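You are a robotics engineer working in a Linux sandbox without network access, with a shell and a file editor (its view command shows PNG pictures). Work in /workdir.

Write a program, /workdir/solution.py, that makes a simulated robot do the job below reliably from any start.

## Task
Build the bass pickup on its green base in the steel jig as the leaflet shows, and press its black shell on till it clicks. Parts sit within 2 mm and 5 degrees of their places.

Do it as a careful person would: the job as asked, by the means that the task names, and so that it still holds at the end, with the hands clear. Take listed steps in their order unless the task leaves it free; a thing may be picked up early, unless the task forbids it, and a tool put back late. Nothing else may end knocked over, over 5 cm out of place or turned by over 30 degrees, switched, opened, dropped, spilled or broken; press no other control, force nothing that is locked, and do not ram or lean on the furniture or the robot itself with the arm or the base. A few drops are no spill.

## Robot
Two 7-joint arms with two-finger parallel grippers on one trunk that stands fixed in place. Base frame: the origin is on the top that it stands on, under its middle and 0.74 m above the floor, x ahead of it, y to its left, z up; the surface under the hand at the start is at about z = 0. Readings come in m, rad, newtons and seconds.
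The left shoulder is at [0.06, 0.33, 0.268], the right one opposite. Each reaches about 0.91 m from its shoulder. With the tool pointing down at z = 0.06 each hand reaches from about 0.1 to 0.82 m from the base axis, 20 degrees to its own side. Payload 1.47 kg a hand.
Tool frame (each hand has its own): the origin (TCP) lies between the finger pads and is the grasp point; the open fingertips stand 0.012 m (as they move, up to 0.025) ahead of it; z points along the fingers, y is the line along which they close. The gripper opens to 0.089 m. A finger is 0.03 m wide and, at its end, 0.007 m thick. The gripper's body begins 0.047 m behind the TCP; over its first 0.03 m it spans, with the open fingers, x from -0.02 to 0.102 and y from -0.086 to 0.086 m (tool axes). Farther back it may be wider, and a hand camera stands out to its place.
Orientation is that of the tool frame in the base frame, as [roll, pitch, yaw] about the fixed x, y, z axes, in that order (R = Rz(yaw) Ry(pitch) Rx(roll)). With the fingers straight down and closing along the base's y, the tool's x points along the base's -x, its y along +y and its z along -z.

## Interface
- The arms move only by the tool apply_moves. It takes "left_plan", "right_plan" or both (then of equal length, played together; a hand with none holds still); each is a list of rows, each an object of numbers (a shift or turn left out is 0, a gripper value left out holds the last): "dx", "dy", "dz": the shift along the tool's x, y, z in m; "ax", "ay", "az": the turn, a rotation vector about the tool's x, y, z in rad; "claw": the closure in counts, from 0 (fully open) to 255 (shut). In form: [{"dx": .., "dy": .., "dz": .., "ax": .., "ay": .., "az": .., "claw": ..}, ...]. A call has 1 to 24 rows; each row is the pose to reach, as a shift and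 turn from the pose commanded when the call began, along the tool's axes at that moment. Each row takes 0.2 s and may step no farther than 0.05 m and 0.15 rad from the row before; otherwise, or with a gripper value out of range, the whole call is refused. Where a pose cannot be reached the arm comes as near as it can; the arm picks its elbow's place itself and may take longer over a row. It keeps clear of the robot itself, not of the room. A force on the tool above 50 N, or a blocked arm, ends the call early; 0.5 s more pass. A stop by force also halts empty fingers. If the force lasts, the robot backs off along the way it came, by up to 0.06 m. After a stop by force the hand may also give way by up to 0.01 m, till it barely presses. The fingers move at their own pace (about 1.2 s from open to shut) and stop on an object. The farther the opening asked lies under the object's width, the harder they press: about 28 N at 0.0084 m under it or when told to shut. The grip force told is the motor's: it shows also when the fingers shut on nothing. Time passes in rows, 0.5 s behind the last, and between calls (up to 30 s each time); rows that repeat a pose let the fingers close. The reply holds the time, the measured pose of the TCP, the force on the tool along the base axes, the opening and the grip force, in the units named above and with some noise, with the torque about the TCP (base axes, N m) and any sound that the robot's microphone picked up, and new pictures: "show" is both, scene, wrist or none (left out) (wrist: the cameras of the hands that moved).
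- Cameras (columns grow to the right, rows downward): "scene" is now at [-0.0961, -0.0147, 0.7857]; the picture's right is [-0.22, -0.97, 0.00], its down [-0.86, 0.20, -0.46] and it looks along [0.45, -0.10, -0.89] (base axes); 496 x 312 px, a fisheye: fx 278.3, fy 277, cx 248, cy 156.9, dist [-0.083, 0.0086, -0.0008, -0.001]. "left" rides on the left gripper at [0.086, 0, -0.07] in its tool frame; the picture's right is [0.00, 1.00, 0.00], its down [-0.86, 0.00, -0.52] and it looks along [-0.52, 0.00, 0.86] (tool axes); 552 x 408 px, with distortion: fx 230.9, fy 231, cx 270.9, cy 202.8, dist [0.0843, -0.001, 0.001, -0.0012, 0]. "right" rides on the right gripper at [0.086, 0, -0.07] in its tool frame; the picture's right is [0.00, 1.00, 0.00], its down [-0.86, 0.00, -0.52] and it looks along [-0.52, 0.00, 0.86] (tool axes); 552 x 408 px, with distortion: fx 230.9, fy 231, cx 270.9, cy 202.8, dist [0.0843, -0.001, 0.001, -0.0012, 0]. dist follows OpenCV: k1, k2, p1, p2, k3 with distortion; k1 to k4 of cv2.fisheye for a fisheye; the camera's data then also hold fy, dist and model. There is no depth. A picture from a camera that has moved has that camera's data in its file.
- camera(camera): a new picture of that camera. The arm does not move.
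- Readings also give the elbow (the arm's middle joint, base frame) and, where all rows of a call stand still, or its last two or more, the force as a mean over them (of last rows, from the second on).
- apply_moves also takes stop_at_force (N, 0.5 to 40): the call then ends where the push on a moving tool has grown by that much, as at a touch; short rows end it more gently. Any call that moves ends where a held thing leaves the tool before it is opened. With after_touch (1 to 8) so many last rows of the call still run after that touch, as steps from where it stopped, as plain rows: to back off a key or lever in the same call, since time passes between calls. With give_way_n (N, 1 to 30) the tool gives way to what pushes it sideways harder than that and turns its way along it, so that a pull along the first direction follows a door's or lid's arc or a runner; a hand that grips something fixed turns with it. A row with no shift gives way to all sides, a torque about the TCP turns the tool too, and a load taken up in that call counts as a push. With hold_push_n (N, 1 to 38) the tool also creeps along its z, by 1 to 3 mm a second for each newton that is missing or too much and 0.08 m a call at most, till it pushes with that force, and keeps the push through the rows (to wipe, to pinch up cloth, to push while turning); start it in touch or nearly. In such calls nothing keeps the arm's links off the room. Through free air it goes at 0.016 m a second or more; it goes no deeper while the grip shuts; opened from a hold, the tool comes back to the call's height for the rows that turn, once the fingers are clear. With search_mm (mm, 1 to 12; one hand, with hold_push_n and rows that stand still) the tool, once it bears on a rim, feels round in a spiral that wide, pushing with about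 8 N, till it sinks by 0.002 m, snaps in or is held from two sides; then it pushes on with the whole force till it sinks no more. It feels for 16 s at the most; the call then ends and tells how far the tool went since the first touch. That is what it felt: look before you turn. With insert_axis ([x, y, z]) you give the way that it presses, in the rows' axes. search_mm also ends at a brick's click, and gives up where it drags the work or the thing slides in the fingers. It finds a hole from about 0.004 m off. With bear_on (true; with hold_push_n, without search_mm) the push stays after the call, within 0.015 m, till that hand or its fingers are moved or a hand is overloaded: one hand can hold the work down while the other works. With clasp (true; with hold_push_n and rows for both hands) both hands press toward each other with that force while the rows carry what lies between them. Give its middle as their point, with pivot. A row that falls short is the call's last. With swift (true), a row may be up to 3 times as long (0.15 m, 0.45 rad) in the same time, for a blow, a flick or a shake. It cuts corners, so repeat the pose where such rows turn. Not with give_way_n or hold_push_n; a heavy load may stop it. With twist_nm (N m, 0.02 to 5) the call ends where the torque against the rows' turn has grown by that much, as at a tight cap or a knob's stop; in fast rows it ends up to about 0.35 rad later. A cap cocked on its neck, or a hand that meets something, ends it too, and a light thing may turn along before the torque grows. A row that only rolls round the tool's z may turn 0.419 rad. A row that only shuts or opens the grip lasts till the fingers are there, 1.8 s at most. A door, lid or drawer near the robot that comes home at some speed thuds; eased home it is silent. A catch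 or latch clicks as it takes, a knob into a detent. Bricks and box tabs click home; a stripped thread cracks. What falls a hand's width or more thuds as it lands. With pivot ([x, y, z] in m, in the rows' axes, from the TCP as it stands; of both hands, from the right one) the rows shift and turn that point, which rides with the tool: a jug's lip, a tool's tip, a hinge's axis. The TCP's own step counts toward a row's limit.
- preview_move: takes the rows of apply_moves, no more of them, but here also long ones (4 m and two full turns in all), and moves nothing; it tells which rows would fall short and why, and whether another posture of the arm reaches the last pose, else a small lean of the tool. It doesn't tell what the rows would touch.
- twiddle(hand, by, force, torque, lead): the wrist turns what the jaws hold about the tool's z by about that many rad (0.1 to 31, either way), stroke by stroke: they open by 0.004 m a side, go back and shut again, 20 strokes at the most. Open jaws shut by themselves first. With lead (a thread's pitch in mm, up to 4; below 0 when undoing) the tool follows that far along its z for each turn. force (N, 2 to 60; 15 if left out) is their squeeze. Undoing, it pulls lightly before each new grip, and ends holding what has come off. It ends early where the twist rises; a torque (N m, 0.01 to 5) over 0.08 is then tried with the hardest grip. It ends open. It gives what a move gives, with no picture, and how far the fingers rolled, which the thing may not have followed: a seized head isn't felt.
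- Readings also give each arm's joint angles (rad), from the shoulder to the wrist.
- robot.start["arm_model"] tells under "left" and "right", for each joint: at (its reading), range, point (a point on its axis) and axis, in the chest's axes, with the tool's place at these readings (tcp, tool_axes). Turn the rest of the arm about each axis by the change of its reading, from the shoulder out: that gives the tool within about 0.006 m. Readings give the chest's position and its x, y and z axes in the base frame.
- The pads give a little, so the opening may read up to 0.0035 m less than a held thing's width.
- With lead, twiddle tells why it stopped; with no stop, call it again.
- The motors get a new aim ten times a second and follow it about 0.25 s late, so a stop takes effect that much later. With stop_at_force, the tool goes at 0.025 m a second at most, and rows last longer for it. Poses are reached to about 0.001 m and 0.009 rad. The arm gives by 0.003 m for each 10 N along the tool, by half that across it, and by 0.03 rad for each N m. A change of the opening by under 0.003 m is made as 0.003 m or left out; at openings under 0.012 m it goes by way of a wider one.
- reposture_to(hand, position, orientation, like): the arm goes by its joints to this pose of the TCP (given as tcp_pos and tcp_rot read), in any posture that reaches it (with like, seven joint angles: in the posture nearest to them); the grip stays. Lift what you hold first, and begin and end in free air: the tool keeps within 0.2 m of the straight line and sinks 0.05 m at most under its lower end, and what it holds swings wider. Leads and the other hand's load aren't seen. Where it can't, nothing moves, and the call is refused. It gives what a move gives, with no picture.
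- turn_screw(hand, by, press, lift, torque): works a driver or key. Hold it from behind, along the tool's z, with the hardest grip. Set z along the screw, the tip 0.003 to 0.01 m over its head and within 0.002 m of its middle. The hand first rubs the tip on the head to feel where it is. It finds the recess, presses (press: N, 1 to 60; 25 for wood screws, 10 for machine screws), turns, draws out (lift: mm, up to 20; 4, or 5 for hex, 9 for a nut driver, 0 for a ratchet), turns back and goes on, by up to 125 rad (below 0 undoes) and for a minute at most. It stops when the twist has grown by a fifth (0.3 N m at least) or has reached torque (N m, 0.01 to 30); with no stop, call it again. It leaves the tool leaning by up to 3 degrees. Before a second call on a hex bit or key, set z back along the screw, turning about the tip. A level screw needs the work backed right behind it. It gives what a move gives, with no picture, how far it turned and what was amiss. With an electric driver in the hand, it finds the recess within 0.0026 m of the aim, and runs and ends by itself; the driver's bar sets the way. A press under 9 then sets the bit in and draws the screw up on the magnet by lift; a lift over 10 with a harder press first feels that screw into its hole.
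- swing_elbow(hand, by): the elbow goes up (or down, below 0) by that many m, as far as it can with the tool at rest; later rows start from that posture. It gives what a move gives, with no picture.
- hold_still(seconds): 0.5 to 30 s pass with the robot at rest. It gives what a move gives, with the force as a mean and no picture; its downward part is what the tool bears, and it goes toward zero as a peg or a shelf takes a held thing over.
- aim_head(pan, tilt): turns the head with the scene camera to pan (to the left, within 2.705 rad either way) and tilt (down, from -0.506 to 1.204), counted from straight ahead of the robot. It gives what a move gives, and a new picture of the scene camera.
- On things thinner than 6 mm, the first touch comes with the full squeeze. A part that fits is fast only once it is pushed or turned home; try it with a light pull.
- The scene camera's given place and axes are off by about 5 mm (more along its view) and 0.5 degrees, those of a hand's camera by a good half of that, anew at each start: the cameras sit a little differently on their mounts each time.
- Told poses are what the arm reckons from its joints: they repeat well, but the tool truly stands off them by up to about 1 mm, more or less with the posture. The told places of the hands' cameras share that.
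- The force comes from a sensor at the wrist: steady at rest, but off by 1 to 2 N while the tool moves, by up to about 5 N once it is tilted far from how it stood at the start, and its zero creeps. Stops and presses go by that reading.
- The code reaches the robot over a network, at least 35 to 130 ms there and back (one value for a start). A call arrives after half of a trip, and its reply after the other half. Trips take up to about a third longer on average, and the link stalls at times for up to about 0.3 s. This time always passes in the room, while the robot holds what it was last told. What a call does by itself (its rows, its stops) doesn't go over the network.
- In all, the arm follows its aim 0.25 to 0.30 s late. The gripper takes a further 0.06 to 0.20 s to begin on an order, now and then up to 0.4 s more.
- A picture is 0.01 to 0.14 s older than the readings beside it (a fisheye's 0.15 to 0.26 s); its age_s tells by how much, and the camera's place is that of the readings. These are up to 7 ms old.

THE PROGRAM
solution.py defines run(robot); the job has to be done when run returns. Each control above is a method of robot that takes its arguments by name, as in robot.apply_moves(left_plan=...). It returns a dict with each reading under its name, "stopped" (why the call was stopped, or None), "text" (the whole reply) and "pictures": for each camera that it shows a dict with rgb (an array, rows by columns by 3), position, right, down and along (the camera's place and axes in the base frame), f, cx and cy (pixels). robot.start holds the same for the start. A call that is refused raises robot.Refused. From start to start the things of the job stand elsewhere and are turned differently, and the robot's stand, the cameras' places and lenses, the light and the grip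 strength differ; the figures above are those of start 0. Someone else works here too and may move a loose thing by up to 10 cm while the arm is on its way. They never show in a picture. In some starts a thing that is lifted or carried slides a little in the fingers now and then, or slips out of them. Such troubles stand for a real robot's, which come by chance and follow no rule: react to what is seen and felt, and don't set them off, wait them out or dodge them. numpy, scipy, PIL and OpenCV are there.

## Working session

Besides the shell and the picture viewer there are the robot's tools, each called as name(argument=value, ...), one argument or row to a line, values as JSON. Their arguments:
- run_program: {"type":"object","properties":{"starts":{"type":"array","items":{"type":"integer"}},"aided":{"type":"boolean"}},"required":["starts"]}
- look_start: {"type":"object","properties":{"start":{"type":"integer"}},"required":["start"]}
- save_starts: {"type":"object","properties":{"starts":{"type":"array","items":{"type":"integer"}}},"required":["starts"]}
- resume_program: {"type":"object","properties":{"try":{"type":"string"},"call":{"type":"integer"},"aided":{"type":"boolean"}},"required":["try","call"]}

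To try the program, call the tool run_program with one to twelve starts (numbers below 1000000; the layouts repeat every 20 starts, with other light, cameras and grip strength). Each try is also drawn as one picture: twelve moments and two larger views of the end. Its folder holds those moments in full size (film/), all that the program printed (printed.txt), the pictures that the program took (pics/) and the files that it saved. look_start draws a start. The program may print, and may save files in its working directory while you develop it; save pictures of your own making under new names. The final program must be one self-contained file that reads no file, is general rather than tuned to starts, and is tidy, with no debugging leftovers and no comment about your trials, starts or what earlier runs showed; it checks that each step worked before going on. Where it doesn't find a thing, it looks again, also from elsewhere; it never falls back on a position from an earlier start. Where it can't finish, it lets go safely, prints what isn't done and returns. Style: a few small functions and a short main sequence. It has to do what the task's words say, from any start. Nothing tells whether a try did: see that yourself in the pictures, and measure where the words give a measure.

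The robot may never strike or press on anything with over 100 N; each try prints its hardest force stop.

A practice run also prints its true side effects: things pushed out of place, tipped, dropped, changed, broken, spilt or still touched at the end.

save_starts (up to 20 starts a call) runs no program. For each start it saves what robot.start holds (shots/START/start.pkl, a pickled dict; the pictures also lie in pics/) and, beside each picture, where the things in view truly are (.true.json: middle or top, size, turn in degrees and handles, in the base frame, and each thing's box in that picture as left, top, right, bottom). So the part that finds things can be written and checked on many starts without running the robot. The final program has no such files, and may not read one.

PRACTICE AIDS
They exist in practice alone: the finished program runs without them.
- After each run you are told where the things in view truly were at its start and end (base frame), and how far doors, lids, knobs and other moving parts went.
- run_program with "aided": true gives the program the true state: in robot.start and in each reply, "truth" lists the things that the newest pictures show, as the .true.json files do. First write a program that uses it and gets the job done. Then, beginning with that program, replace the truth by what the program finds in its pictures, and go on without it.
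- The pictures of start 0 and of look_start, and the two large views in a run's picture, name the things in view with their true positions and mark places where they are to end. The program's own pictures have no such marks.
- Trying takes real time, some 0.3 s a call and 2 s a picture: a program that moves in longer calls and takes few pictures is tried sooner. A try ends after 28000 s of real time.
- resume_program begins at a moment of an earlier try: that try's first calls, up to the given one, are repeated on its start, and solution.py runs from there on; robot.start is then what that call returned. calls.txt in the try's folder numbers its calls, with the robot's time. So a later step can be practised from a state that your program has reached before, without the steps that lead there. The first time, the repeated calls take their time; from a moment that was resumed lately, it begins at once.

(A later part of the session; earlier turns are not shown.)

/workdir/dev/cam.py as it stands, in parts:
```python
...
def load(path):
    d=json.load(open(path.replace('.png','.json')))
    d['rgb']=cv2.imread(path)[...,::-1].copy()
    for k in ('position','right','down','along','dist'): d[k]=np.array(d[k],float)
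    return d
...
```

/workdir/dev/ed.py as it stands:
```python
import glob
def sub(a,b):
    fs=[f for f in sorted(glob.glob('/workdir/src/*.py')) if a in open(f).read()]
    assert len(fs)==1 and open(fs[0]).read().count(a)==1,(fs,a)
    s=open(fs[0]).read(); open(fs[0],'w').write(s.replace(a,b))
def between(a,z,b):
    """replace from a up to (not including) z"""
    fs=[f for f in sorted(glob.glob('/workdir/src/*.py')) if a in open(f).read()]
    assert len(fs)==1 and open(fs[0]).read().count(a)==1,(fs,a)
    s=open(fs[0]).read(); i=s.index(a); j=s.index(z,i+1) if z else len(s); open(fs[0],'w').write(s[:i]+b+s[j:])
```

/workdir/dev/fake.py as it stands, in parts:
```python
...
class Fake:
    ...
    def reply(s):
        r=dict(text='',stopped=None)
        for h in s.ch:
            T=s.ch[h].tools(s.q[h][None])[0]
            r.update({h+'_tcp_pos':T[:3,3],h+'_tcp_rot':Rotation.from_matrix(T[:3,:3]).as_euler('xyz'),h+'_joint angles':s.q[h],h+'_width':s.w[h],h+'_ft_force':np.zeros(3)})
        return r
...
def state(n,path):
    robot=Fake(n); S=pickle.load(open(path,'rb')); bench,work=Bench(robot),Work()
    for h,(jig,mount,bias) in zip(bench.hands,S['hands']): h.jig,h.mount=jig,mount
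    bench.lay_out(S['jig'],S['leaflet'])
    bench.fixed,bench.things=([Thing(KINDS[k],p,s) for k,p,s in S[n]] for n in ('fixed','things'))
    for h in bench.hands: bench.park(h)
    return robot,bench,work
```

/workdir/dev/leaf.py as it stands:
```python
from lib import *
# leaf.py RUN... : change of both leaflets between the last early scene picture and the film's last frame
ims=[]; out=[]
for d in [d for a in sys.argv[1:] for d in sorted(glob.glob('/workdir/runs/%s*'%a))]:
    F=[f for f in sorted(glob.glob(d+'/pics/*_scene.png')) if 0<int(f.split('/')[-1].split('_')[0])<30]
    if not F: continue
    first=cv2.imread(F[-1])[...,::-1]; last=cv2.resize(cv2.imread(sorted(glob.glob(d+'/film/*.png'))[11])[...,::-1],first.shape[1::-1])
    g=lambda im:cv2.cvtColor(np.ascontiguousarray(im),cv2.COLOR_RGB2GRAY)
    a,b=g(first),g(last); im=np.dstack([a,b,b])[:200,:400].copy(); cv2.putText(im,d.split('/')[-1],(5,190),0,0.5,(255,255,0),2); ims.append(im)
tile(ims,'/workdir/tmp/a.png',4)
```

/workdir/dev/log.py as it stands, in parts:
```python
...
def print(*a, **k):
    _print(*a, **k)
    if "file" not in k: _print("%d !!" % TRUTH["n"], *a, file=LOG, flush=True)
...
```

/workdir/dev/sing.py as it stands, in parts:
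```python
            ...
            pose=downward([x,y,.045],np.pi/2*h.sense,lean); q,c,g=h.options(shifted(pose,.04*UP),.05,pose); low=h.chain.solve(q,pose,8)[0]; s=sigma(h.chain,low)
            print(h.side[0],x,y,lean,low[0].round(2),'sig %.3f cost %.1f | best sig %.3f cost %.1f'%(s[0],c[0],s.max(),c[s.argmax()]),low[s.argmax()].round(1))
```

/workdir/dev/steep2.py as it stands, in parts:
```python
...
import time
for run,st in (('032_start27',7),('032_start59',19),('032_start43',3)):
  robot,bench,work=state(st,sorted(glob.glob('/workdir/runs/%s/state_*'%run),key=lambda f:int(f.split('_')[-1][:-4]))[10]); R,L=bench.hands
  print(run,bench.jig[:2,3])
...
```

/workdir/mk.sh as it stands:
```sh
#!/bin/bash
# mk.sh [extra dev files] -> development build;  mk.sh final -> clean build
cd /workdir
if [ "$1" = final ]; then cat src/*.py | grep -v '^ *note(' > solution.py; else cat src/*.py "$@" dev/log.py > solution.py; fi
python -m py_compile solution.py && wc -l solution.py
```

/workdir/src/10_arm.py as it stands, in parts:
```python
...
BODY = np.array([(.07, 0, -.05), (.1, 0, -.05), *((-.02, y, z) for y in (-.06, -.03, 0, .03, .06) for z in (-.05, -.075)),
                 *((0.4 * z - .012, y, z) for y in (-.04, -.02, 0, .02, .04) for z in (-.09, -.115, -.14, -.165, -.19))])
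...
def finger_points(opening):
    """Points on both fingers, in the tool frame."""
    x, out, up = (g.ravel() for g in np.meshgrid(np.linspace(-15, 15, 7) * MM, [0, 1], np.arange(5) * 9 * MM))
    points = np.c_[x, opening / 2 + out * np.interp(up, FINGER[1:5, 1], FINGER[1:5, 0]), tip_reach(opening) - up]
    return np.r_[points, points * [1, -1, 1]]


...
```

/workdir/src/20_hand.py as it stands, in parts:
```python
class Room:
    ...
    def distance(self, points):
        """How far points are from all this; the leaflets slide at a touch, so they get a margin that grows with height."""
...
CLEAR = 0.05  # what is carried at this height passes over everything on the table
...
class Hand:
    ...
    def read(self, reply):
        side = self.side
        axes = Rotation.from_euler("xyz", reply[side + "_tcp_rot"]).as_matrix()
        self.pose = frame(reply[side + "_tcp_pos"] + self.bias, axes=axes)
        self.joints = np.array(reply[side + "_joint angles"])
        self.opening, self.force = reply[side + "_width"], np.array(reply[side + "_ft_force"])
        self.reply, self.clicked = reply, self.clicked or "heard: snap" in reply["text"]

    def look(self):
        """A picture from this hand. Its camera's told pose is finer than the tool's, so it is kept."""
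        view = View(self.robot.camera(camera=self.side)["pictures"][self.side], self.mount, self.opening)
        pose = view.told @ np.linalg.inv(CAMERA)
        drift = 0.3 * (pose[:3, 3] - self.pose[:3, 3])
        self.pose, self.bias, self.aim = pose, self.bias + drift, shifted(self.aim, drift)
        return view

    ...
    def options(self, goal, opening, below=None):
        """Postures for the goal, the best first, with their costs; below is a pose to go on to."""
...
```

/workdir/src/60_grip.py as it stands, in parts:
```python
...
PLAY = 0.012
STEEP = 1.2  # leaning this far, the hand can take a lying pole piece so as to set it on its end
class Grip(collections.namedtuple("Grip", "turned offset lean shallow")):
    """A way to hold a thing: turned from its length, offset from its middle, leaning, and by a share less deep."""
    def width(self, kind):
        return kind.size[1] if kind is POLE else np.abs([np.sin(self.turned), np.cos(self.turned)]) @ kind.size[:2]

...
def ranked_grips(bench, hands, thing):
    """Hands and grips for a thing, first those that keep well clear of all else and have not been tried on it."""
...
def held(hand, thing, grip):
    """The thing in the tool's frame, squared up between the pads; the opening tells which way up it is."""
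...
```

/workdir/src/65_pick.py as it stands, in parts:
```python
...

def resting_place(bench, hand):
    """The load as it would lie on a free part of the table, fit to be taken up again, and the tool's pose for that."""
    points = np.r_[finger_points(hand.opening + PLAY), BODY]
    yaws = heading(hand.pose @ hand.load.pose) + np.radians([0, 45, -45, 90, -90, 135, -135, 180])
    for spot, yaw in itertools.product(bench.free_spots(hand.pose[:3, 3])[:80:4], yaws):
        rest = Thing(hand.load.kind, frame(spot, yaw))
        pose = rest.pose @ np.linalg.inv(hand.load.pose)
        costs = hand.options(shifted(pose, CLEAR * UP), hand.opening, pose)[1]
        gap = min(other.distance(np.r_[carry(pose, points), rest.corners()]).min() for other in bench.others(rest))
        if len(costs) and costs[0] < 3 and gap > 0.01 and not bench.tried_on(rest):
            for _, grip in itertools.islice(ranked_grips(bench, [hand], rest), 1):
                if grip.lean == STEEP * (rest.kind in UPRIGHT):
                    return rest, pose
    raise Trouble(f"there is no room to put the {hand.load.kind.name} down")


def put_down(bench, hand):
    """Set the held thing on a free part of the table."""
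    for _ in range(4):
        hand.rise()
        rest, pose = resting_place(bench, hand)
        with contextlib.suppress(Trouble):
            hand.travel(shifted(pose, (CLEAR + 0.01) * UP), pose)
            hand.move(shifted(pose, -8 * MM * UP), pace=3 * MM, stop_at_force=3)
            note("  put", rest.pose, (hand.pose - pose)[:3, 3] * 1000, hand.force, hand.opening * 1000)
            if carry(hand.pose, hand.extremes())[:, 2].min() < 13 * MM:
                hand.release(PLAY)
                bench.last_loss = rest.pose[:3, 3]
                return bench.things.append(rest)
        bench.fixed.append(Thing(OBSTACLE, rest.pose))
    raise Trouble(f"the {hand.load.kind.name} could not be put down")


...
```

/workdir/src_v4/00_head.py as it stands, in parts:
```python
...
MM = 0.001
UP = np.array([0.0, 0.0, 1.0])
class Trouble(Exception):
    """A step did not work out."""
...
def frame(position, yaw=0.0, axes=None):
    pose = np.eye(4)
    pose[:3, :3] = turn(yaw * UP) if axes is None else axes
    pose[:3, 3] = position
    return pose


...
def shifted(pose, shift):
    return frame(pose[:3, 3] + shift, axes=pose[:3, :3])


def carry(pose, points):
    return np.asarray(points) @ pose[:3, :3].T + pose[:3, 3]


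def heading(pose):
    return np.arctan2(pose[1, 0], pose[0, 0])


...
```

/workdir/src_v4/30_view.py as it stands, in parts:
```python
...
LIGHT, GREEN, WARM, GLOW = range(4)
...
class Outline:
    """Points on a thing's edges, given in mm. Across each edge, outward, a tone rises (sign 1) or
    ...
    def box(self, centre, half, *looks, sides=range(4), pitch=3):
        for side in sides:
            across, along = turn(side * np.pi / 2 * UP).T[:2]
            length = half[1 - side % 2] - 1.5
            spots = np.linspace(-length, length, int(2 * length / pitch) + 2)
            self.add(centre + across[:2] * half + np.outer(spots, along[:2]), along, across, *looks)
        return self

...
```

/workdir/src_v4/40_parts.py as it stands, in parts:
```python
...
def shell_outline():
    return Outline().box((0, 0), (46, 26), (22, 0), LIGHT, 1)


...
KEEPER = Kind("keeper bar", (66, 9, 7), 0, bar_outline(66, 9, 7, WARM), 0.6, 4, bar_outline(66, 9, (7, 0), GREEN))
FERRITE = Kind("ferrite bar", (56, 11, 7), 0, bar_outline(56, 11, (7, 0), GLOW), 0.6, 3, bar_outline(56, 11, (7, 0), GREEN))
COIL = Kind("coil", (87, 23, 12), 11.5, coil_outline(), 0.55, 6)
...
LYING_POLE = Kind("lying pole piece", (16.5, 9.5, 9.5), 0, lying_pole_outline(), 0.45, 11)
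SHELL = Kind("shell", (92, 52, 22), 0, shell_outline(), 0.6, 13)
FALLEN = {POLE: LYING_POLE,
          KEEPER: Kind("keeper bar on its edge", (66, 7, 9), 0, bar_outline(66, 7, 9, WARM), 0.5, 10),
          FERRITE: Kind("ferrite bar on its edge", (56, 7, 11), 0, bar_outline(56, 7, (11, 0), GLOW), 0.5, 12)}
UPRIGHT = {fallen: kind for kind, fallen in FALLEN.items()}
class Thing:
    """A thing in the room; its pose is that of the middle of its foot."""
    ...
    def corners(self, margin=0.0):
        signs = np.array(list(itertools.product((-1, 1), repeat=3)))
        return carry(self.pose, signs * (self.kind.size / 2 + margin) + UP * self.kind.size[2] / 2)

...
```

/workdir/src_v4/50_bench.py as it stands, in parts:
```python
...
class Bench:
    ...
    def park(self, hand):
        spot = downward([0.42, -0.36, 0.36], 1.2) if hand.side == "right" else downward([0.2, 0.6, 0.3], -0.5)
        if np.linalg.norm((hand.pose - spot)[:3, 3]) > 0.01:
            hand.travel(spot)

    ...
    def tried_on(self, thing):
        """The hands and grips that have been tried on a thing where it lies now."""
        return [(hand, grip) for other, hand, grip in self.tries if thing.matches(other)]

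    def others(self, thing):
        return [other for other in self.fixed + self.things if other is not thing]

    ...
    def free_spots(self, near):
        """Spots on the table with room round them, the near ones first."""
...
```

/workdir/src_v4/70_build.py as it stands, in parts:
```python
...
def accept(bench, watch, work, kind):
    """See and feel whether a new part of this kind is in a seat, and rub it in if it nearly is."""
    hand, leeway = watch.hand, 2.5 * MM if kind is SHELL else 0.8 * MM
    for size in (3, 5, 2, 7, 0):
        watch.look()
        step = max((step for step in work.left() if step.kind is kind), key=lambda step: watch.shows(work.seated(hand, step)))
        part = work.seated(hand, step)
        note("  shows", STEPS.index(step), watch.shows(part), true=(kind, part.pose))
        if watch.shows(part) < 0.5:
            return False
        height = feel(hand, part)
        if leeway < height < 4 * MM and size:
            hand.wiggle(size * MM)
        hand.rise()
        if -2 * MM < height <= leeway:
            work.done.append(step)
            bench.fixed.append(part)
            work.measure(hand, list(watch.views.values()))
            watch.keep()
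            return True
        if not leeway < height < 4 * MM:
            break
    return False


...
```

```bash
cd /workdir/dev; cat > e2.py <<'EOF'
from ed import *
sub('Outline().box((0, 0), (46, 26), (22, 0), LIGHT, 1)','Outline().box((0, 0), (45.5, 26), (22, 0), LIGHT, 1)')
between('def resting_place(bench, hand):','def put_down(','''def resting_place(bench, hand):
    """The load as it would lie on a free part of the table, fit to be taken up again, and the tool's pose for that."""
    def roomy(pose):
        return any(hand.options(shifted(pose, CLEAR * UP), hand.opening, pose)[1] < limit)

    points = np.r_[finger_points(hand.opening + PLAY), BODY]
    yaws = heading(hand.pose @ hand.load.pose) + np.radians([0, 45, -45, 90, -90, 135, -135, 180])
    for limit, spot, yaw in itertools.product((2.65, 4), bench.free_spots(hand.pose[:3, 3])[:80:4], yaws):
        rest = Thing(hand.load.kind, frame(spot, yaw))
        pose = rest.pose @ np.linalg.inv(hand.load.pose)
        gap = min(other.distance(np.r_[carry(pose, points), rest.corners()]).min() for other in bench.others(rest))
        if gap > 0.01 and not bench.tried_on(rest) and roomy(pose):
            for _, grip in itertools.islice(ranked_grips(bench, [hand], rest), 1):
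                if grip.lean == STEEP * (rest.kind in UPRIGHT) and roomy(grip.pose(rest)):
                    return rest, pose
    raise Trouble(f"there is no room to put the {hand.load.kind.name} down")


''')
sub('''    hand, leeway = watch.hand, 2.5 * MM if kind is SHELL else 0.8 * MM
    for size in (3, 5, 2, 7, 0):
        watch.look()
''','''    hand = watch.hand
    for rubbed, size in enumerate((3, 5, 2, 7, 0)):
        leeway = (2.5 if kind is SHELL else 0.8) * MM + 0.15 * MM * rubbed
        watch.look()
''')
EOF
python e2.py; cd ..; ./mk.sh; cd dev; cat > t_rest.py <<'EOF'
from fake import *
import time
for run,st in (('032_start27',7),('032_start59',19),('032_start43',3)):
  robot,bench,work=state(st,sorted(glob.glob('/workdir/runs/%s/state_*'%run),key=lambda f:int(f.split('_')[-1][:-4]))[10]); R,L=bench.hands
  print(run,bench.jig[:2,3])
  for h in (R,L):
    bench.park(h.other)
    for kind,g in ((LYING_POLE,Grip(0,0,0,0)),(LYING_POLE,Grip(0,0,.6,0)),(LYING_POLE,Grip(np.pi/2,0,0,0)),(LYING_POLE,Grip(0,0,STEEP,0)),(FALLEN[KEEPER],Grip(0,0,0,0)),(FALLEN[FERRITE],Grip(np.pi/2,0,STEEP,0)),(SHELL,Grip(0,0,.25,0)),(COIL,Grip(0,0.02,.7,0))):
        t=Thing(kind,frame(bench.jig[:3,3]+[0.1,0,0],np.pi/2*h.sense)); h.load=None; bench.park(h)
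        h.pose=g.pose(t); h.opening=g.width(kind); h.load=held(h,t,g); t0=time.time()
        try:
            rest,pose=resting_place(bench,h); c=h.options(shifted(pose,CLEAR*UP),h.opening,pose)[1][0]
            print(h.side[0],kind.name,g.turned.__round__(1),g.lean,'->',rest.kind.name,(rest.pose[:2,3]*1000).round(),round(np.degrees(heading(rest.pose))),'cost %.1f'%c,'%.1fs'%(time.time()-t0))
        except Trouble as e: print(h.side[0],kind.name,g,e,'%.1fs'%(time.time()-t0))
        h.load=None; h.read(robot.reply())
EOF
python t_rest.py
```

```text
1561 solution.py
032_start27 [ 0.292 -0.009]
r lying pole piece 0 0 -> lying pole piece [ 310. -334.] 180 cost 1.3 3.2s
r lying pole piece 0 0.6 -> lying pole piece [410. -34.] 90 cost 0.4 0.3s
r lying pole piece 1.6 0 -> lying pole piece [ 310. -334.] 0 cost 0.9 3.2s
r lying pole piece 0 1.2 -> pole piece [410. -34.] -147 cost 1.2 1.3s
r keeper bar on its edge 0 0 -> keeper bar on its edge [ 310. -334.] 90 cost 0.9 2.7s
r ferrite bar on its edge 1.6 1.2 -> ferrite bar [410.  -9.] -45 cost 1.4 0.4s
r shell 0 0.25 -> shell [410.  -9.] 90 cost 0.2 0.3s
r coil 0 0.7 -> coil [410.  -9.] 90 cost 0.3 0.3s
l lying pole piece 0 0 -> lying pole piece [410.  -9.] -90 cost 0.3 0.3s
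l lying pole piece 0 0.6 -> lying pole piece [410.  -9.] -90 cost 0.3 0.3s
l lying pole piece 1.6 0 -> lying pole piece [410.  -9.] 90 cost 1.0 0.3s
l lying pole piece 0 1.2 -> pole piece [410.  16.] -57 cost 0.4 1.4s
l keeper bar on its edge 0 0 -> keeper bar on its edge [435.  41.] -180 cost 0.3 22.9s
l ferrite bar on its edge 1.6 1.2 -> ferrite bar [410.  -9.] 135 cost 2.4 0.4s
l shell 0 0.25 -> shell [410.  -9.] -90 cost 0.2 0.3s
l coil 0 0.7 -> coil [410. -34.] -90 cost 0.3 0.3s
032_start59 [ 0.19 -0.01]
r lying pole piece 0 0 -> lying pole piece [ 210. -160.] 45 cost 1.7 3.8s
r lying pole piece 0 0.6 -> lying pole piece [ 285. -360.] 180 cost 1.6 7.3s
r lying pole piece 1.6 0 -> lying pole piece [ 210. -160.] -135 cost 1.7 3.9s
r lying pole piece 0 1.2 -> pole piece [310. -10.] -147 cost 0.8 1.4s
r keeper bar on its edge 0 0 -> keeper bar on its edge [ 285. -360.] 90 cost 1.6 10.0s
r ferrite bar on its edge 1.6 1.2 -> ferrite bar [310. -10.] -45 cost 1.4 0.3s
r shell 0 0.25 -> shell [310. -10.] 90 cost 0.8 0.3s
r coil 0 0.7 -> coil [310. -10.] 90 cost 0.4 0.3s
l lying pole piece 0 0 -> lying pole piece [ 210. -160.] -135 cost 0.4 3.5s
l lying pole piece 0 0.6 -> lying pole piece [ 210. -160.] -135 cost 0.3 3.5s
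l lying pole piece 1.6 0 -> lying pole piece [ 210. -160.] 45 cost 0.4 3.5s
l lying pole piece 0 1.2 -> pole piece [310. -10.] -57 cost 0.3 1.4s
l keeper bar on its edge 0 0 -> keeper bar on its edge [ 160. -135.] -90 cost 0.4 15.2s
l ferrite bar on its edge 1.6 1.2 -> ferrite bar [310. -10.] 135 cost 1.4 0.4s
l shell 0 0.25 -> shell [310. -10.] -90 cost 0.6 0.3s
l coil 0 0.7 -> coil [310. -10.] -90 cost 0.4 0.3s
032_start43 [ 0.242 -0.01 ]
r lying pole piece 0 0 -> lying pole piece [360. 115.] 90 cost 0.2 10.0s
r lying pole piece 0 0.6 -> lying pole piece [ 235. -185.] -135 cost 1.9 10.7s
r lying pole piece 1.6 0 -> lying pole piece [360. 115.] -90 cost 0.2 8.4s
r lying pole piece 0 1.2 -> pole piece [ 460. -360.] 168 cost 1.7 0.3s
r keeper bar on its edge 0 0 -> keeper bar on its edge [360. 115.] 180 cost 0.2 8.3s
r ferrite bar on its edge 1.6 1.2 -> ferrite bar [ 460. -360.] -90 cost 1.3 0.2s
r shell 0 0.25 -> shell [ 460. -360.] 90 cost 0.4 0.2s
r coil 0 0.7 -> coil [ 460. -360.] 90 cost 1.6 0.2s
l lying pole piece 0 0 -> lying pole piece [335.  15.] -90 cost 0.3 3.0s
l lying pole piece 0 0.6 -> lying pole piece [360.  65.] -90 cost 0.4 1.4s
l lying pole piece 1.6 0 -> lying pole piece [335.  40.] 90 cost 0.3 3.1s
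l lying pole piece 0 1.2 -> pole piece [360.  40.] -57 cost 1.7 1.3s
l keeper bar on its edge 0 0 -> keeper bar on its edge [360. 115.] 0 cost 1.2 8.0s
l ferrite bar on its edge 1.6 1.2 -> ferrite bar [ 210. -185.] 90 cost 0.4 8.4s
l shell 0 0.25 -> shell [360.  15.] -90 cost 0.3 0.5s
l coil 0 0.7 -> coil [ 185. -160.] -90 cost 0.3 2.4s
```

```bash
cd /workdir; ./mk.sh final; awk 'length>140' solution.py | wc -l; grep -n "note" solution.py
```

```text
1469 solution.py
1
344:        """Take note of where a move ended and that the load is still there; tells if it ended early."""
```

run_program(
  starts=[100,101,102,103,104,105,106,107,108,109,110,111],
)

```text
start 100: the program ran to its end; ended at 906 s after 555 calls; force stops 0; side effects: none; picture: runs/034_start100/film.png
truly, at the start (base frame, m): ferrite bar middle [0.239, 0.249, 0.018], turned -79.0 degrees; keeper bar middle [0.293, 0.259, 0.018], turned -79.0 degrees; keeper bar middle [0.347, 0.269, 0.018], turned -79.0 degrees; pickup coil middle [0.263, -0.086, 0.006], turned 97.0 degrees; pickup coil middle [0.223, -0.245, 0.006], turned 47.0 degrees; pole piece middle [0.361, -0.079, 0.008], turned -6.0 degrees; pole piece middle [0.358, -0.017, 0.008], turned 5.0 degrees; pole piece middle [0.305, 0.14, 0.008], turned 63.0 degrees; pole piece middle [0.387, -0.017, 0.008], turned 164.0 degrees; pole piece middle [0.202, -0.085, 0.008], turned 21.0 degrees; pole piece middle [0.343, -0.327, 0.008], turned 2.0 degrees; pickup shell middle [0.374, 0.057, 0.011], turned 108.0 degrees; leaflet middle [0.571, -0.02, 0.133], turned -93.0 degrees; ribbed board middle [0.293, 0.259, 0.007], turned -79.0 degrees; pickup base middle [0.241, 0.04, 0.023], turned -90.0 degrees; pole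 stand middle [0.366, -0.16, 0.006], turned -90.0 degrees
truly, at the end (base frame, m): ferrite bar middle [0.241, 0.041, 0.018], turned 89.0 degrees; keeper bar middle [0.229, 0.041, 0.018], turned 90.0 degrees; pickup coil middle [0.229, 0.041, 0.028], turned 90.0 degrees; pole piece middle [0.253, 0.069, 0.03], turned -74.0 degrees; pole piece middle [0.229, 0.05, 0.03], turned 97.0 degrees; pole piece middle [0.229, 0.012, 0.03], turned 45.0 degrees; pole piece middle [0.229, 0.031, 0.03], turned -46.0 degrees; pickup shell middle [0.241, 0.04, 0.026], turned 90.0 degrees; scrap tray middle [0.316, 0.46, 0.014], turned -90.0 degrees; rusty plate middle [0.316, 0.85, 0.019], turned 0.0 degrees; pole stand middle [0.366, -0.16, 0.006], turned -90.0 degrees; leaflet middle [0.59, 0.66, 0.133], turned -90.0 degrees
the pole piece is no longer at [ 0.108 -0.     0.   ]

start 101: the program ran to its end; ended at 936 s after 558 calls; force stops 0; side effects: none; picture: runs/034_start101/film.png
truly, at the start (base frame, m): ferrite bar middle [0.303, 0.236, 0.018], turned -81.0 degrees; keeper bar middle [0.358, 0.244, 0.018], turned -81.0 degrees; keeper bar middle [0.412, 0.253, 0.018], turned -81.0 degrees; pickup coil middle [0.229, -0.044, 0.006], turned 31.0 degrees; pickup coil middle [0.396, 0.043, 0.006], turned -161.0 degrees; pole piece middle [0.485, 0.234, 0.008], turned -81.0 degrees; pole piece middle [0.346, -0.244, 0.008], turned 178.0 degrees; pole piece middle [0.498, -0.161, 0.008], turned 75.0 degrees; pole piece middle [0.377, 0.163, 0.008], turned 97.0 degrees; pole piece middle [0.481, 0.044, 0.008], turned 130.0 degrees; pole piece middle [0.342, -0.019, 0.008], turned 160.0 degrees; pole piece middle [0.398, 0.108, 0.008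], turned 168.0 degrees; pickup shell middle [0.106, 0.156, 0.011], turned 102.0 degrees; ribbed board middle [0.358, 0.244, 0.007], turned -81.0 degrees; pole stand middle [0.416, -0.11, 0.006], turned -90.0 degrees; scrap tray middle [0.366, 0.51, 0.014], turned -90.0 degrees
truly, at the end (base frame, m): pickup coil middle [0.304, 0.091, 0.028], turned 90.0 degrees; pickup coil middle [0.28, 0.091, 0.028], turned 90.0 degrees; pole piece middle [0.304, 0.062, 0.03], turned 15.0 degrees; pole piece middle [0.28, 0.081, 0.03], turned 55.0 degrees; pole piece middle [0.28, 0.062, 0.03], turned -73.0 degrees; pole piece middle [0.304, 0.101, 0.03], turned -121.0 degrees; pole piece middle [0.304, 0.082, 0.03], turned -102.0 degrees; pole piece middle [0.304, 0.119, 0.03], turned 135.0 degrees; pickup shell middle [0.291, 0.091, 0.026], turned -90.0 degrees; scrap tray middle [0.366, 0.51, 0.014], turned -90.0 degrees; pole stand middle [0.416, -0.11, 0.006], turned -90.0 degrees; rusty plate middle [0.366, 0.9, 0.019], turned 0.0 degrees
the pole piece is no longer under the hand

start 102: the program ran to its end; ended at 1014 s after 623 calls; force stops 0; side effects: none; picture: runs/034_start102/film.png
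truly, at the start (base frame, m): ferrite bar middle [0.301, 0.276, 0.018], turned -111.0 degrees; keeper bar middle [0.353, 0.256, 0.018], turned -111.0 degrees; keeper bar middle [0.404, 0.237, 0.018], turned -111.0 degrees; pickup coil middle [0.402, -0.282, 0.006], turned 146.0 degrees; pickup coil middle [0.305, -0.161, 0.006], turned 83.0 degrees; pole piece middle [0.372, -0.005, 0.008], turned -86.0 degrees; pole piece middle [0.371, 0.089, 0.008], turned 116.0 degrees; pole piece middle [0.541, -0.275, 0.008], turned -100.0 degrees; pole piece middle [0.263, -0.301, 0.008], turned -121.0 degrees; pole piece middle [0.435, 0.034, 0.008], turned 102.0 degrees; pole piece middle [0.442, 0.084, 0.008], turned -28.0 degrees; pole piece middle [0.32, -0.083, 0.008], turned 132.0 degrees; pickup shell middle [0.164, 0.071, 0.011], turned 38.0 degrees; pole stand middle [0.416, -0.16, 0.006], turned -90.0 degrees; pickup base middle [0.291, 0.04, 0.023], turned -90.0 degrees; leaflet middle [0.605, 0.015, 0.133], turned -92.0 degrees
truly, at the end (base frame, m): keeper bar middle [0.304, 0.041, 0.018], turned 90.0 degrees; keeper bar middle [0.28, 0.041, 0.018], turned 90.0 degrees; pickup coil middle [0.304, 0.041, 0.028], turned 90.0 degrees; pickup coil middle [0.28, 0.041, 0.028], turned 90.0 degrees; pole piece middle [0.304, 0.012, 0.03], turned -24.0 degrees; pole piece middle [0.28, 0.05, 0.03], turned 103.0 degrees; pole piece middle [0.28, 0.013, 0.03], turned 73.0 degrees; pole piece middle [0.28, 0.069, 0.03], turned 101.0 degrees; pole piece middle [0.304, 0.05, 0.03], turned -43.0 degrees; pole piece middle [0.304, 0.031, 0.03], turned -5.0 degrees; pole piece middle [0.28, 0.031, 0.03], turned 33.0 degrees; pickup shell middle [0.292, 0.041, 0.026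], turned 90.0 degrees; scrap tray middle [0.366, 0.46, 0.014], turned -90.0 degrees; pole stand middle [0.416, -0.16, 0.006], turned -90.0 degrees; rusty plate middle [0.366, 0.85, 0.019], turned 0.0 degrees
the pole piece is not in the fingers

start 103: the program ran to its end; ended at 997 s after 572 calls; force stops 0; side effects: none; picture: runs/034_start103/film.png
truly, at the start (base frame, m): ferrite bar middle [0.195, 0.208, 0.018], turned -112.0 degrees; keeper bar middle [0.247, 0.187, 0.018], turned -112.0 degrees; keeper bar middle [0.298, 0.167, 0.018], turned -112.0 degrees; pickup coil middle [0.096, -0.152, 0.006], turned -82.0 degrees; pickup coil middle [0.342, 0.04, 0.006], turned -132.0 degrees; pole piece middle [0.269, -0.205, 0.008], turned 137.0 degrees; pole piece middle [0.34, -0.107, 0.008], turned 85.0 degrees; pole piece middle [0.334, -0.056, 0.008], turned -114.0 degrees; pole piece middle [0.252, -0.121, 0.008], turned -153.0 degrees; pole piece middle [0.527, -0.186, 0.008], turned -15.0 degrees; pole piece middle [0.434, -0.223, 0.008], turned -159.0 degrees; pole piece middle [0.435, -0.356, 0.008], turned 177.0 degrees; pole piece middle [0.531, -0.258, 0.008], turned -1.0 degrees; pickup shell middle [0.259, -0.294, 0.011], turned -108.0 degrees; leaflet middle [0.563, 0.056, 0.133], turned -95.0 degrees; pole stand middle [0.366, -0.21, 0.006], turned -90.0 degrees
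truly, at the end (base frame, m): keeper bar middle [0.229, -0.009, 0.018], turned -90.0 degrees; keeper bar middle [0.253, -0.009, 0.018], turned 90.0 degrees; pickup coil middle [0.229, -0.01, 0.028], turned 90.0 degrees; pickup coil middle [0.252, -0.01, 0.028], turned 90.0 degrees; pole piece middle [0.229, 0.0, 0.03], turned 169.0 degrees; pole piece middle [0.253, 0.019, 0.03], turned -19.0 degrees; pickup shell middle [0.241, -0.009, 0.026], turned -90.0 degrees; scrap tray middle [0.316, 0.41, 0.014], turned -90.0 degrees; pole stand middle [0.366, -0.21, 0.006], turned -90.0 degrees; leaflet middle [0.59, 0.61, 0.133], turned -90.0 degrees
the coil is not in the fingers

start 104: the program ran to its end; ended at 1166 s after 672 calls; force stops 0; side effects: none; picture: runs/034_start104/film.png
truly, at the start (base frame, m): ferrite bar middle [0.274, 0.149, 0.018], turned -108.0 degrees; keeper bar middle [0.327, 0.132, 0.018], turned -108.0 degrees; keeper bar middle [0.379, 0.116, 0.018], turned -108.0 degrees; pickup coil middle [0.234, -0.168, 0.006], turned -4.0 degrees; pickup coil middle [0.132, 0.004, 0.006], turned -76.0 degrees; pole piece middle [0.466, -0.355, 0.008], turned 15.0 degrees; pole piece middle [0.459, -0.452, 0.008], turned -163.0 degrees; pole piece middle [0.336, -0.158, 0.008], turned 41.0 degrees; pole piece middle [0.419, 0.027, 0.008], turned 178.0 degrees; pole piece middle [0.317, -0.214, 0.008], turned -159.0 degrees; pickup shell middle [0.385, -0.061, 0.011], turned -91.0 degrees; leaflet middle [0.623, -0.068, 0.133], turned -89.0 degrees; ribbed board middle [0.327, 0.132, 0.007], turned -108.0 degrees; pickup base middle [0.291, -0.06, 0.023], turned -90.0 degrees; pole stand middle [0.416, -0.26, 0.006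], turned -90.0 degrees; scrap tray middle [0.366, 0.36, 0.014], turned -90.0 degrees
truly, at the end (base frame, m): ferrite bar middle [0.291, -0.059, 0.018], turned -90.0 degrees; pickup coil middle [0.279, -0.06, 0.028], turned -90.0 degrees; pickup coil middle [0.304, -0.059, 0.028], turned -90.0 degrees; pole piece middle [0.279, -0.031, 0.03], turned -77.0 degrees; pole piece middle [0.304, -0.05, 0.03], turned -153.0 degrees; pole piece middle [0.304, -0.087, 0.03], turned 77.0 degrees; pole piece middle [0.304, -0.031, 0.03], turned -74.0 degrees; pole piece middle [0.279, -0.069, 0.03], turned 106.0 degrees; pickup shell middle [0.292, -0.059, 0.026], turned -90.0 degrees; chrome plate middle [0.366, 0.56, 0.035], turned -90.0 degrees; rusty plate middle [0.366, 0.75, 0.019], turned 0.0 degrees; pole stand middle [0.416, -0.26, 0.006], turned -90.0 degrees; plate rest middle [0.366, 0.75, 0.009], turned -90.0 degrees; scrap tray middle [0.366, 0.36, 0.014], turned -90.0 degrees; leaflet middle [0.623, -0.068, 0.133], turned -89.0 degrees

start 105: the program ran to its end; ended at 944 s after 571 calls; force stops 0; side effects: none; picture: runs/034_start105/film.png
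truly, at the start (base frame, m): ferrite bar middle [0.176, 0.283, 0.018], turned -119.0 degrees; keeper bar middle [0.224, 0.256, 0.018], turned -119.0 degrees; keeper bar middle [0.272, 0.229, 0.018], turned -119.0 degrees; pickup coil middle [0.102, -0.046, 0.006], turned 59.0 degrees; pickup coil middle [0.249, -0.177, 0.006], turned 15.0 degrees; pole piece middle [0.253, -0.1, 0.008], turned -173.0 degrees; pole piece middle [0.338, -0.019, 0.008], turned -127.0 degrees; pole piece middle [0.346, -0.266, 0.008], turned 49.0 degrees; pickup shell middle [0.385, 0.076, 0.011], turned 136.0 degrees; leaflet middle [0.567, 0.012, 0.133], turned -89.0 degrees; scrap tray middle [0.316, 0.46, 0.014], turned -90.0 degrees; pole stand middle [0.366, -0.16, 0.006], turned -90.0 degrees; dome knob middle [0.316, 0.608, 0.053], turned -90.0 degrees; pickup base middle [0.241, 0.04, 0.023], turned -90.0 degrees; knurled nut middle [0.316, 0.608, 0.039], turned -90.0 degrees; ribbed board middle [0.224, 0.256, 0.007], turned -119.0 degrees
truly, at the end (base frame, m): keeper bar middle [0.23, 0.041, 0.018], turned -90.0 degrees; keeper bar middle [0.254, 0.041, 0.018], turned -90.0 degrees; pickup coil middle [0.254, 0.041, 0.028], turned -90.0 degrees; pickup coil middle [0.23, 0.041, 0.028], turned 90.0 degrees; pole piece middle [0.254, 0.012, 0.03], turned -46.0 degrees; pole piece middle [0.254, 0.069, 0.03], turned 87.0 degrees; pickup shell middle [0.241, 0.041, 0.026], turned 90.0 degrees; scrap tray middle [0.316, 0.46, 0.014], turned -90.0 degrees; rusty plate middle [0.316, 0.85, 0.019], turned 0.0 degrees; pole stand middle [0.366, -0.16, 0.006], turned -90.0 degrees; leaflet middle [0.589, 0.66, 0.133], turned -90.0 degrees

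start 106: the program ran to its end; ended at 528 s after 278 calls; force stops 0; side effects: none; picture: runs/034_start106/film.png
truly, at the start (base frame, m): ferrite bar middle [0.309, 0.161, 0.018], turned -78.0 degrees; keeper bar middle [0.363, 0.173, 0.018], turned -78.0 degrees; keeper bar middle [0.417, 0.184, 0.018], turned -78.0 degrees; pickup coil middle [0.279, -0.215, 0.006], turned 77.0 degrees; pickup coil middle [0.189, -0.084, 0.006], turned -122.0 degrees; pole piece middle [0.305, -0.316, 0.008], turned -75.0 degrees; pole piece middle [0.357, -0.117, 0.008], turned -50.0 degrees; pole piece middle [0.364, -0.027, 0.008], turned 24.0 degrees; pole piece middle [0.467, -0.331, 0.008], turned -110.0 degrees; pickup shell middle [0.421, -0.006, 0.011], turned 103.0 degrees; leaflet middle [0.599, -0.053, 0.133], turned -96.0 degrees; pickup base middle [0.291, -0.01, 0.023], turned -90.0 degrees; ribbed board middle [0.363, 0.173, 0.007], turned -78.0 degrees; pole stand middle [0.416, -0.21, 0.006], turned -90.0 degrees
truly, at the end (base frame, m): ferrite bar middle [0.291, -0.009, 0.019], turned 90.0 degrees; keeper bar middle [0.303, -0.009, 0.019], turned 91.0 degrees; pickup coil middle [0.279, -0.01, 0.028], turned -89.0 degrees; pickup coil middle [0.19, -0.089, 0.012], turned -129.0 degrees; pole piece middle [0.357, -0.117, 0.008], turned -50.0 degrees; pole piece middle [0.364, -0.027, 0.008], turned 24.0 degrees; pickup shell middle [0.421, -0.006, 0.011], turned 103.0 degrees; rusty plate middle [0.366, 0.8, 0.019], turned 0.0 degrees; scrap tray middle [0.366, 0.41, 0.014], turned -90.0 degrees
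the coil is not in the fingers
the coil is no longer at [ 0.196 -0.092  0.   ]
the coil is no longer at [ 0.186 -0.087  0.   ]
the right hand has no free way to [ 0.42 -0.36  0.36]
the jig cannot be seen; not done: coil, pole piece, pole piece, pole piece, pole piece, pole piece, pole piece, pole piece, pole piece, shell, pressing the shell home

start 107: the program ran to its end; ended at 926 s after 579 calls; force stops 0; side effects: none; picture: runs/034_start107/film.png
truly, at the start (base frame, m): ferrite bar middle [0.262, 0.15, 0.018], turned -82.0 degrees; keeper bar middle [0.316, 0.158, 0.018], turned -82.0 degrees; keeper bar middle [0.371, 0.165, 0.018], turned -82.0 degrees; pickup coil middle [0.438, -0.078, 0.006], turned -7.0 degrees; pickup coil middle [0.413, 0.046, 0.006], turned 14.0 degrees; pole piece middle [0.482, -0.182, 0.008], turned -103.0 degrees; pole piece middle [0.484, 0.067, 0.008], turned 116.0 degrees; pole piece middle [0.238, -0.094, 0.008], turned 104.0 degrees; pole piece middle [0.367, -0.049, 0.008], turned -31.0 degrees; pole piece middle [0.322, -0.268, 0.008], turned -11.0 degrees; pickup shell middle [0.251, -0.174, 0.011], turned 42.0 degrees; leaflet middle [0.619, -0.031, 0.133], turned -88.0 degrees; ribbed board middle [0.316, 0.158, 0.007], turned -82.0 degrees; pole stand middle [0.416, -0.21, 0.006], turned -90.0 degrees; pickup base middle [0.291, -0.01, 0.023], turned -90.0 degrees; scrap tray middle [0.366, 0.41, 0.014], turned -90.0 degrees
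truly, at the end (base frame, m): pickup coil middle [0.304, -0.01, 0.028], turned -90.0 degrees; pickup coil middle [0.28, -0.011, 0.028], turned -90.0 degrees; pole piece middle [0.304, 0.018, 0.03], turned -47.0 degrees; pole piece middle [0.28, -0.02, 0.03], turned 167.0 degrees; pole piece middle [0.304, -0.039, 0.03], turned -156.0 degrees; pole piece middle [0.304, -0.02, 0.03], turned -45.0 degrees; pole piece middle [0.304, -0.001, 0.03], turned 150.0 degrees; pole piece middle [0.28, -0.039, 0.03], turned 75.0 degrees; pickup shell middle [0.291, -0.01, 0.026], turned 90.0 degrees; rusty plate middle [0.366, 0.8, 0.019], turned 0.0 degrees; scrap tray middle [0.366, 0.41, 0.014], turned -90.0 degrees; pole stand middle [0.416, -0.21, 0.006], turned -90.0 degrees
the fingers missed the ferrite bar
the pole piece is no longer under the hand

start 108: the program ran to its end; ended at 912 s after 538 calls; force stops 0; side effects: none; picture: runs/034_start108/film.png
truly, at the start (base frame, m): ferrite bar middle [0.241, 0.278, 0.018], turned -117.0 degrees; keeper bar middle [0.29, 0.254, 0.018], turned -117.0 degrees; keeper bar middle [0.339, 0.229, 0.018], turned -117.0 degrees; pickup coil middle [0.136, -0.002, 0.006], turned -85.0 degrees; pickup coil middle [0.264, -0.21, 0.006], turned -165.0 degrees; pole piece middle [0.356, -0.092, 0.008], turned 33.0 degrees; pole piece middle [0.33, -0.126, 0.008], turned -52.0 degrees; pole piece middle [0.351, -0.243, 0.008], turned -10.0 degrees; pole piece middle [0.481, -0.172, 0.008], turned 105.0 degrees; pole piece middle [0.486, -0.247, 0.008], turned -95.0 degrees; pickup shell middle [0.439, -0.007, 0.011], turned -30.0 degrees; leaflet middle [0.621, 0.103, 0.133], turned -87.0 degrees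; pole stand middle [0.416, -0.16, 0.006], turned -90.0 degrees; ribbed board middle [0.29, 0.254, 0.007], turned -117.0 degrees; pickup base middle [0.291, 0.04, 0.023], turned -90.0 degrees; scrap tray middle [0.366, 0.46, 0.014], turned -90.0 degrees
truly, at the end (base frame, m): keeper bar middle [0.28, 0.041, 0.018], turned 90.0 degrees; pickup coil middle [0.303, 0.04, 0.028], turned -90.0 degrees; pole piece middle [0.303, 0.05, 0.03], turned -87.0 degrees; pole piece middle [0.28, 0.031, 0.03], turned -164.0 degrees; pickup shell middle [0.291, 0.041, 0.026], turned -90.0 degrees; scrap tray middle [0.366, 0.46, 0.014], turned -90.0 degrees; pole stand middle [0.416, -0.16, 0.006], turned -90.0 degrees; rusty plate middle [0.366, 0.85, 0.019], turned 0.0 degrees

start 109: the program ran to its end; ended at 983 s after 590 calls; force stops 0; side effects: none; picture: runs/034_start109/film.png
truly, at the start (base frame, m): ferrite bar middle [0.219, 0.189, 0.018], turned -105.0 degrees; keeper bar middle [0.273, 0.175, 0.018], turned -105.0 degrees; keeper bar middle [0.326, 0.161, 0.018], turned -105.0 degrees; pickup coil middle [0.17, -0.053, 0.006], turned -24.0 degrees; pickup coil middle [0.418, -0.379, 0.006], turned -6.0 degrees; pole piece middle [0.403, 0.035, 0.008], turned -56.0 degrees; pole piece middle [0.297, -0.2, 0.008], turned -34.0 degrees; pole piece middle [0.427, -0.094, 0.008], turned 44.0 degrees; pole piece middle [0.415, -0.039, 0.008], turned -41.0 degrees; pole piece middle [0.537, -0.236, 0.008], turned 113.0 degrees; pole piece middle [0.337, -0.146, 0.008], turned 3.0 degrees; pole piece middle [0.385, -0.019, 0.008], turned -136.0 degrees; pole piece middle [0.366, 0.022, 0.008], turned 77.0 degrees; pickup shell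 middle [0.172, -0.235, 0.011], turned 34.0 degrees; pole stand middle [0.416, -0.26, 0.006], turned -90.0 degrees; leaflet middle [0.618, 0.014, 0.133], turned -92.0 degrees
truly, at the end (base frame, m): keeper bar middle [0.279, -0.06, 0.018], turned -90.0 degrees; keeper bar middle [0.303, -0.06, 0.018], turned 90.0 degrees; pickup coil middle [0.279, -0.059, 0.028], turned 90.0 degrees; pole piece middle [0.303, -0.031, 0.03], turned 66.0 degrees; pole piece middle [0.279, -0.069, 0.03], turned 74.0 degrees; pole piece middle [0.303, -0.05, 0.03], turned -46.0 degrees; pole piece middle [0.303, -0.069, 0.03], turned -16.0 degrees; pole piece middle [0.279, -0.05, 0.03], turned -15.0 degrees; pole piece middle [0.279, -0.031, 0.03], turned 63.0 degrees; pickup shell middle [0.291, -0.059, 0.026], turned -90.0 degrees; chrome plate middle [0.366, 0.56, 0.035], turned -90.0 degrees; rusty plate middle [0.366, 0.75, 0.019], turned 0.0 degrees; pole stand middle [0.416, -0.26, 0.006], turned -90.0 degrees; scrap tray middle [0.366, 0.36, 0.014], turned -90.0 degrees
the coil is not in the fingers
the shell does not go in

start 110: the program ran to its end; ended at 950 s after 543 calls; force stops 0; side effects: none; picture: runs/034_start110/film.png
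truly, at the start (base frame, m): ferrite bar middle [0.294, 0.215, 0.018], turned -73.0 degrees; keeper bar middle [0.346, 0.231, 0.018], turned -73.0 degrees; keeper bar middle [0.399, 0.247, 0.018], turned -73.0 degrees; pickup coil middle [0.409, 0.021, 0.006], turned 157.0 degrees; pickup coil middle [0.163, -0.08, 0.006], turned -91.0 degrees; pole piece middle [0.508, -0.222, 0.008], turned -161.0 degrees; pole piece middle [0.304, -0.07, 0.008], turned -103.0 degrees; pole piece middle [0.205, 0.151, 0.008], turned 88.0 degrees; pole piece middle [0.212, -0.101, 0.008], turned -138.0 degrees; pole piece middle [0.478, -0.211, 0.008], turned -74.0 degrees; pole piece middle [0.373, -0.043, 0.008], turned -18.0 degrees; pole piece middle [0.514, -0.177, 0.008], turned 29.0 degrees; pickup shell middle [0.163, 0.03, 0.011], turned 106.0 degrees; leaflet middle [0.601, 0.082, 0.133], turned -99.0 degrees; ribbed board middle [0.346, 0.231, 0.007], turned -73.0 degrees; pickup base middle [0.291, 0.04, 0.023], turned -90.0 degrees
truly, at the end (base frame, m): pickup coil middle [0.303, 0.04, 0.028], turned 90.0 degrees; pickup coil middle [0.28, 0.041, 0.028], turned 90.0 degrees; pole piece middle [0.304, 0.069, 0.03], turned 38.0 degrees; pole piece middle [0.28, 0.069, 0.03], turned -14.0 degrees; pole piece middle [0.303, 0.031, 0.03], turned -164.0 degrees; pole piece middle [0.28, 0.05, 0.03], turned 106.0 degrees; pole piece middle [0.304, 0.012, 0.03], turned 47.0 degrees; pole piece middle [0.28, 0.031, 0.03], turned -120.0 degrees; pickup shell middle [0.291, 0.041, 0.026], turned 91.0 degrees; chrome plate middle [0.366, 0.66, 0.035], turned -90.0 degrees; scrap tray middle [0.366, 0.46, 0.014], turned -90.0 degrees; pole stand middle [0.416, -0.16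, 0.006], turned -90.0 degrees; rusty plate middle [0.366, 0.85, 0.019], turned 0.0 degrees; plate rest middle [0.366, 0.85, 0.009], turned -90.0 degrees

start 111: the program ran to its end; ended at 1006 s after 574 calls; force stops 0; side effects: none; picture: runs/034_start111/film.png
truly, at the start (base frame, m): ferrite bar middle [0.268, 0.154, 0.018], turned -100.0 degrees; keeper bar middle [0.322, 0.145, 0.018], turned -100.0 degrees; keeper bar middle [0.376, 0.135, 0.018], turned -100.0 degrees; pickup coil middle [0.169, -0.055, 0.006], turned -4.0 degrees; pickup coil middle [0.288, -0.202, 0.006], turned -68.0 degrees; pole piece middle [0.357, -0.031, 0.008], turned 138.0 degrees; pole piece middle [0.314, -0.34, 0.008], turned -114.0 degrees; pole piece middle [0.471, -0.032, 0.008], turned -162.0 degrees; pole piece middle [0.308, -0.28, 0.008], turned -143.0 degrees; pole piece middle [0.354, -0.186, 0.008], turned -36.0 degrees; pickup shell middle [0.385, 0.292, 0.011], turned 175.0 degrees; pickup base middle [0.291, -0.01, 0.023], turned -90.0 degrees; ribbed board middle [0.322, 0.145, 0.007], turned -100.0 degrees; leaflet middle [0.616, -0.068, 0.133], turned -88.0 degrees; pole stand middle [0.416, -0.21, 0.006], turned -90.0 degrees
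truly, at the end (base frame, m): pickup coil middle [0.304, -0.009, 0.028], turned 90.0 degrees; pickup coil middle [0.279, -0.01, 0.028], turned 90.0 degrees; pole piece middle [0.304, 0.0, 0.03], turned -133.0 degrees; pole piece middle [0.28, 0.0, 0.03], turned -170.0 degrees; pole piece middle [0.304, -0.019, 0.03], turned 133.0 degrees; pole piece middle [0.28, -0.019, 0.03], turned 75.0 degrees; pickup shell middle [0.291, -0.01, 0.026], turned 90.0 degrees; rusty plate middle [0.366, 0.8, 0.019], turned 0.0 degrees; pole stand middle [0.416, -0.21, 0.006], turned -90.0 degrees; scrap tray middle [0.366, 0.41, 0.014], turned -90.0 degrees; leaflet middle [0.616, -0.068, 0.133], turned -88.0 degrees
the fingers missed the ferrite bar
```

```bash
cd /workdir/dev; python leaf.py 034; tail -45 ../runs/034_start106/calls.txt | cut -c1-200; cat see.py
```

```text
233 419.1 s reposture_to
234 419.2 s camera
235 422.8 s reposture_to
236 422.9 s camera
237 427.4 s reposture_to
238 429.5 s reposture_to
239 429.6 s camera
240 433.9 s reposture_to
241 433.9 s camera
242 439.5 s reposture_to
243 441.7 s reposture_to
244 443.7 s reposture_to
245 445.6 s apply_moves
246 445.7 s camera
247 449.5 s reposture_to
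248 452.3 s reposture_to
249 457.8 s reposture_to
250 457.9 s camera
251 464.6 s reposture_to
252 467.9 s reposture_to
253 470.3 s reposture_to
254 470.4 s camera
255 474.1 s reposture_to
256 474.2 s camera
257 476.9 s reposture_to
258 477.0 s camera
259 481.5 s reposture_to
260 484.0 s reposture_to
261 488.9 s reposture_to
262 491.1 s reposture_to
263 493.6 s reposture_to
264 493.7 s camera
265 502.9 s reposture_to
266 504.8 s reposture_to
267 504.9 s camera
268 511.1 s reposture_to
269 513.4 s reposture_to
270 515.2 s reposture_to
271 515.3 s camera
272 519.0 s reposture_to
273 521.2 s reposture_to
274 523.9 s reposture_to
275 526.2 s reposture_to
276 527.9 s reposture_to
277 528.0 s camera
from lib import *
# see.py run cols scale box|- calls...
P=runpics(sys.argv[1]); box=None if sys.argv[4]=='-' else list(map(int,sys.argv[4].split(',')))
ims=[]
for n in sys.argv[5:]:
    k=min(P,key=lambda k:abs(k-int(n))); im=np.ascontiguousarray(pic(P[k],float(sys.argv[3]),box=box)); cv2.putText(im,str(k),(5,18),0,0.6,(255,255,0),2); ims.append(im)
tile(ims,'/workdir/tmp/a.png',int(sys.argv[2]))
```

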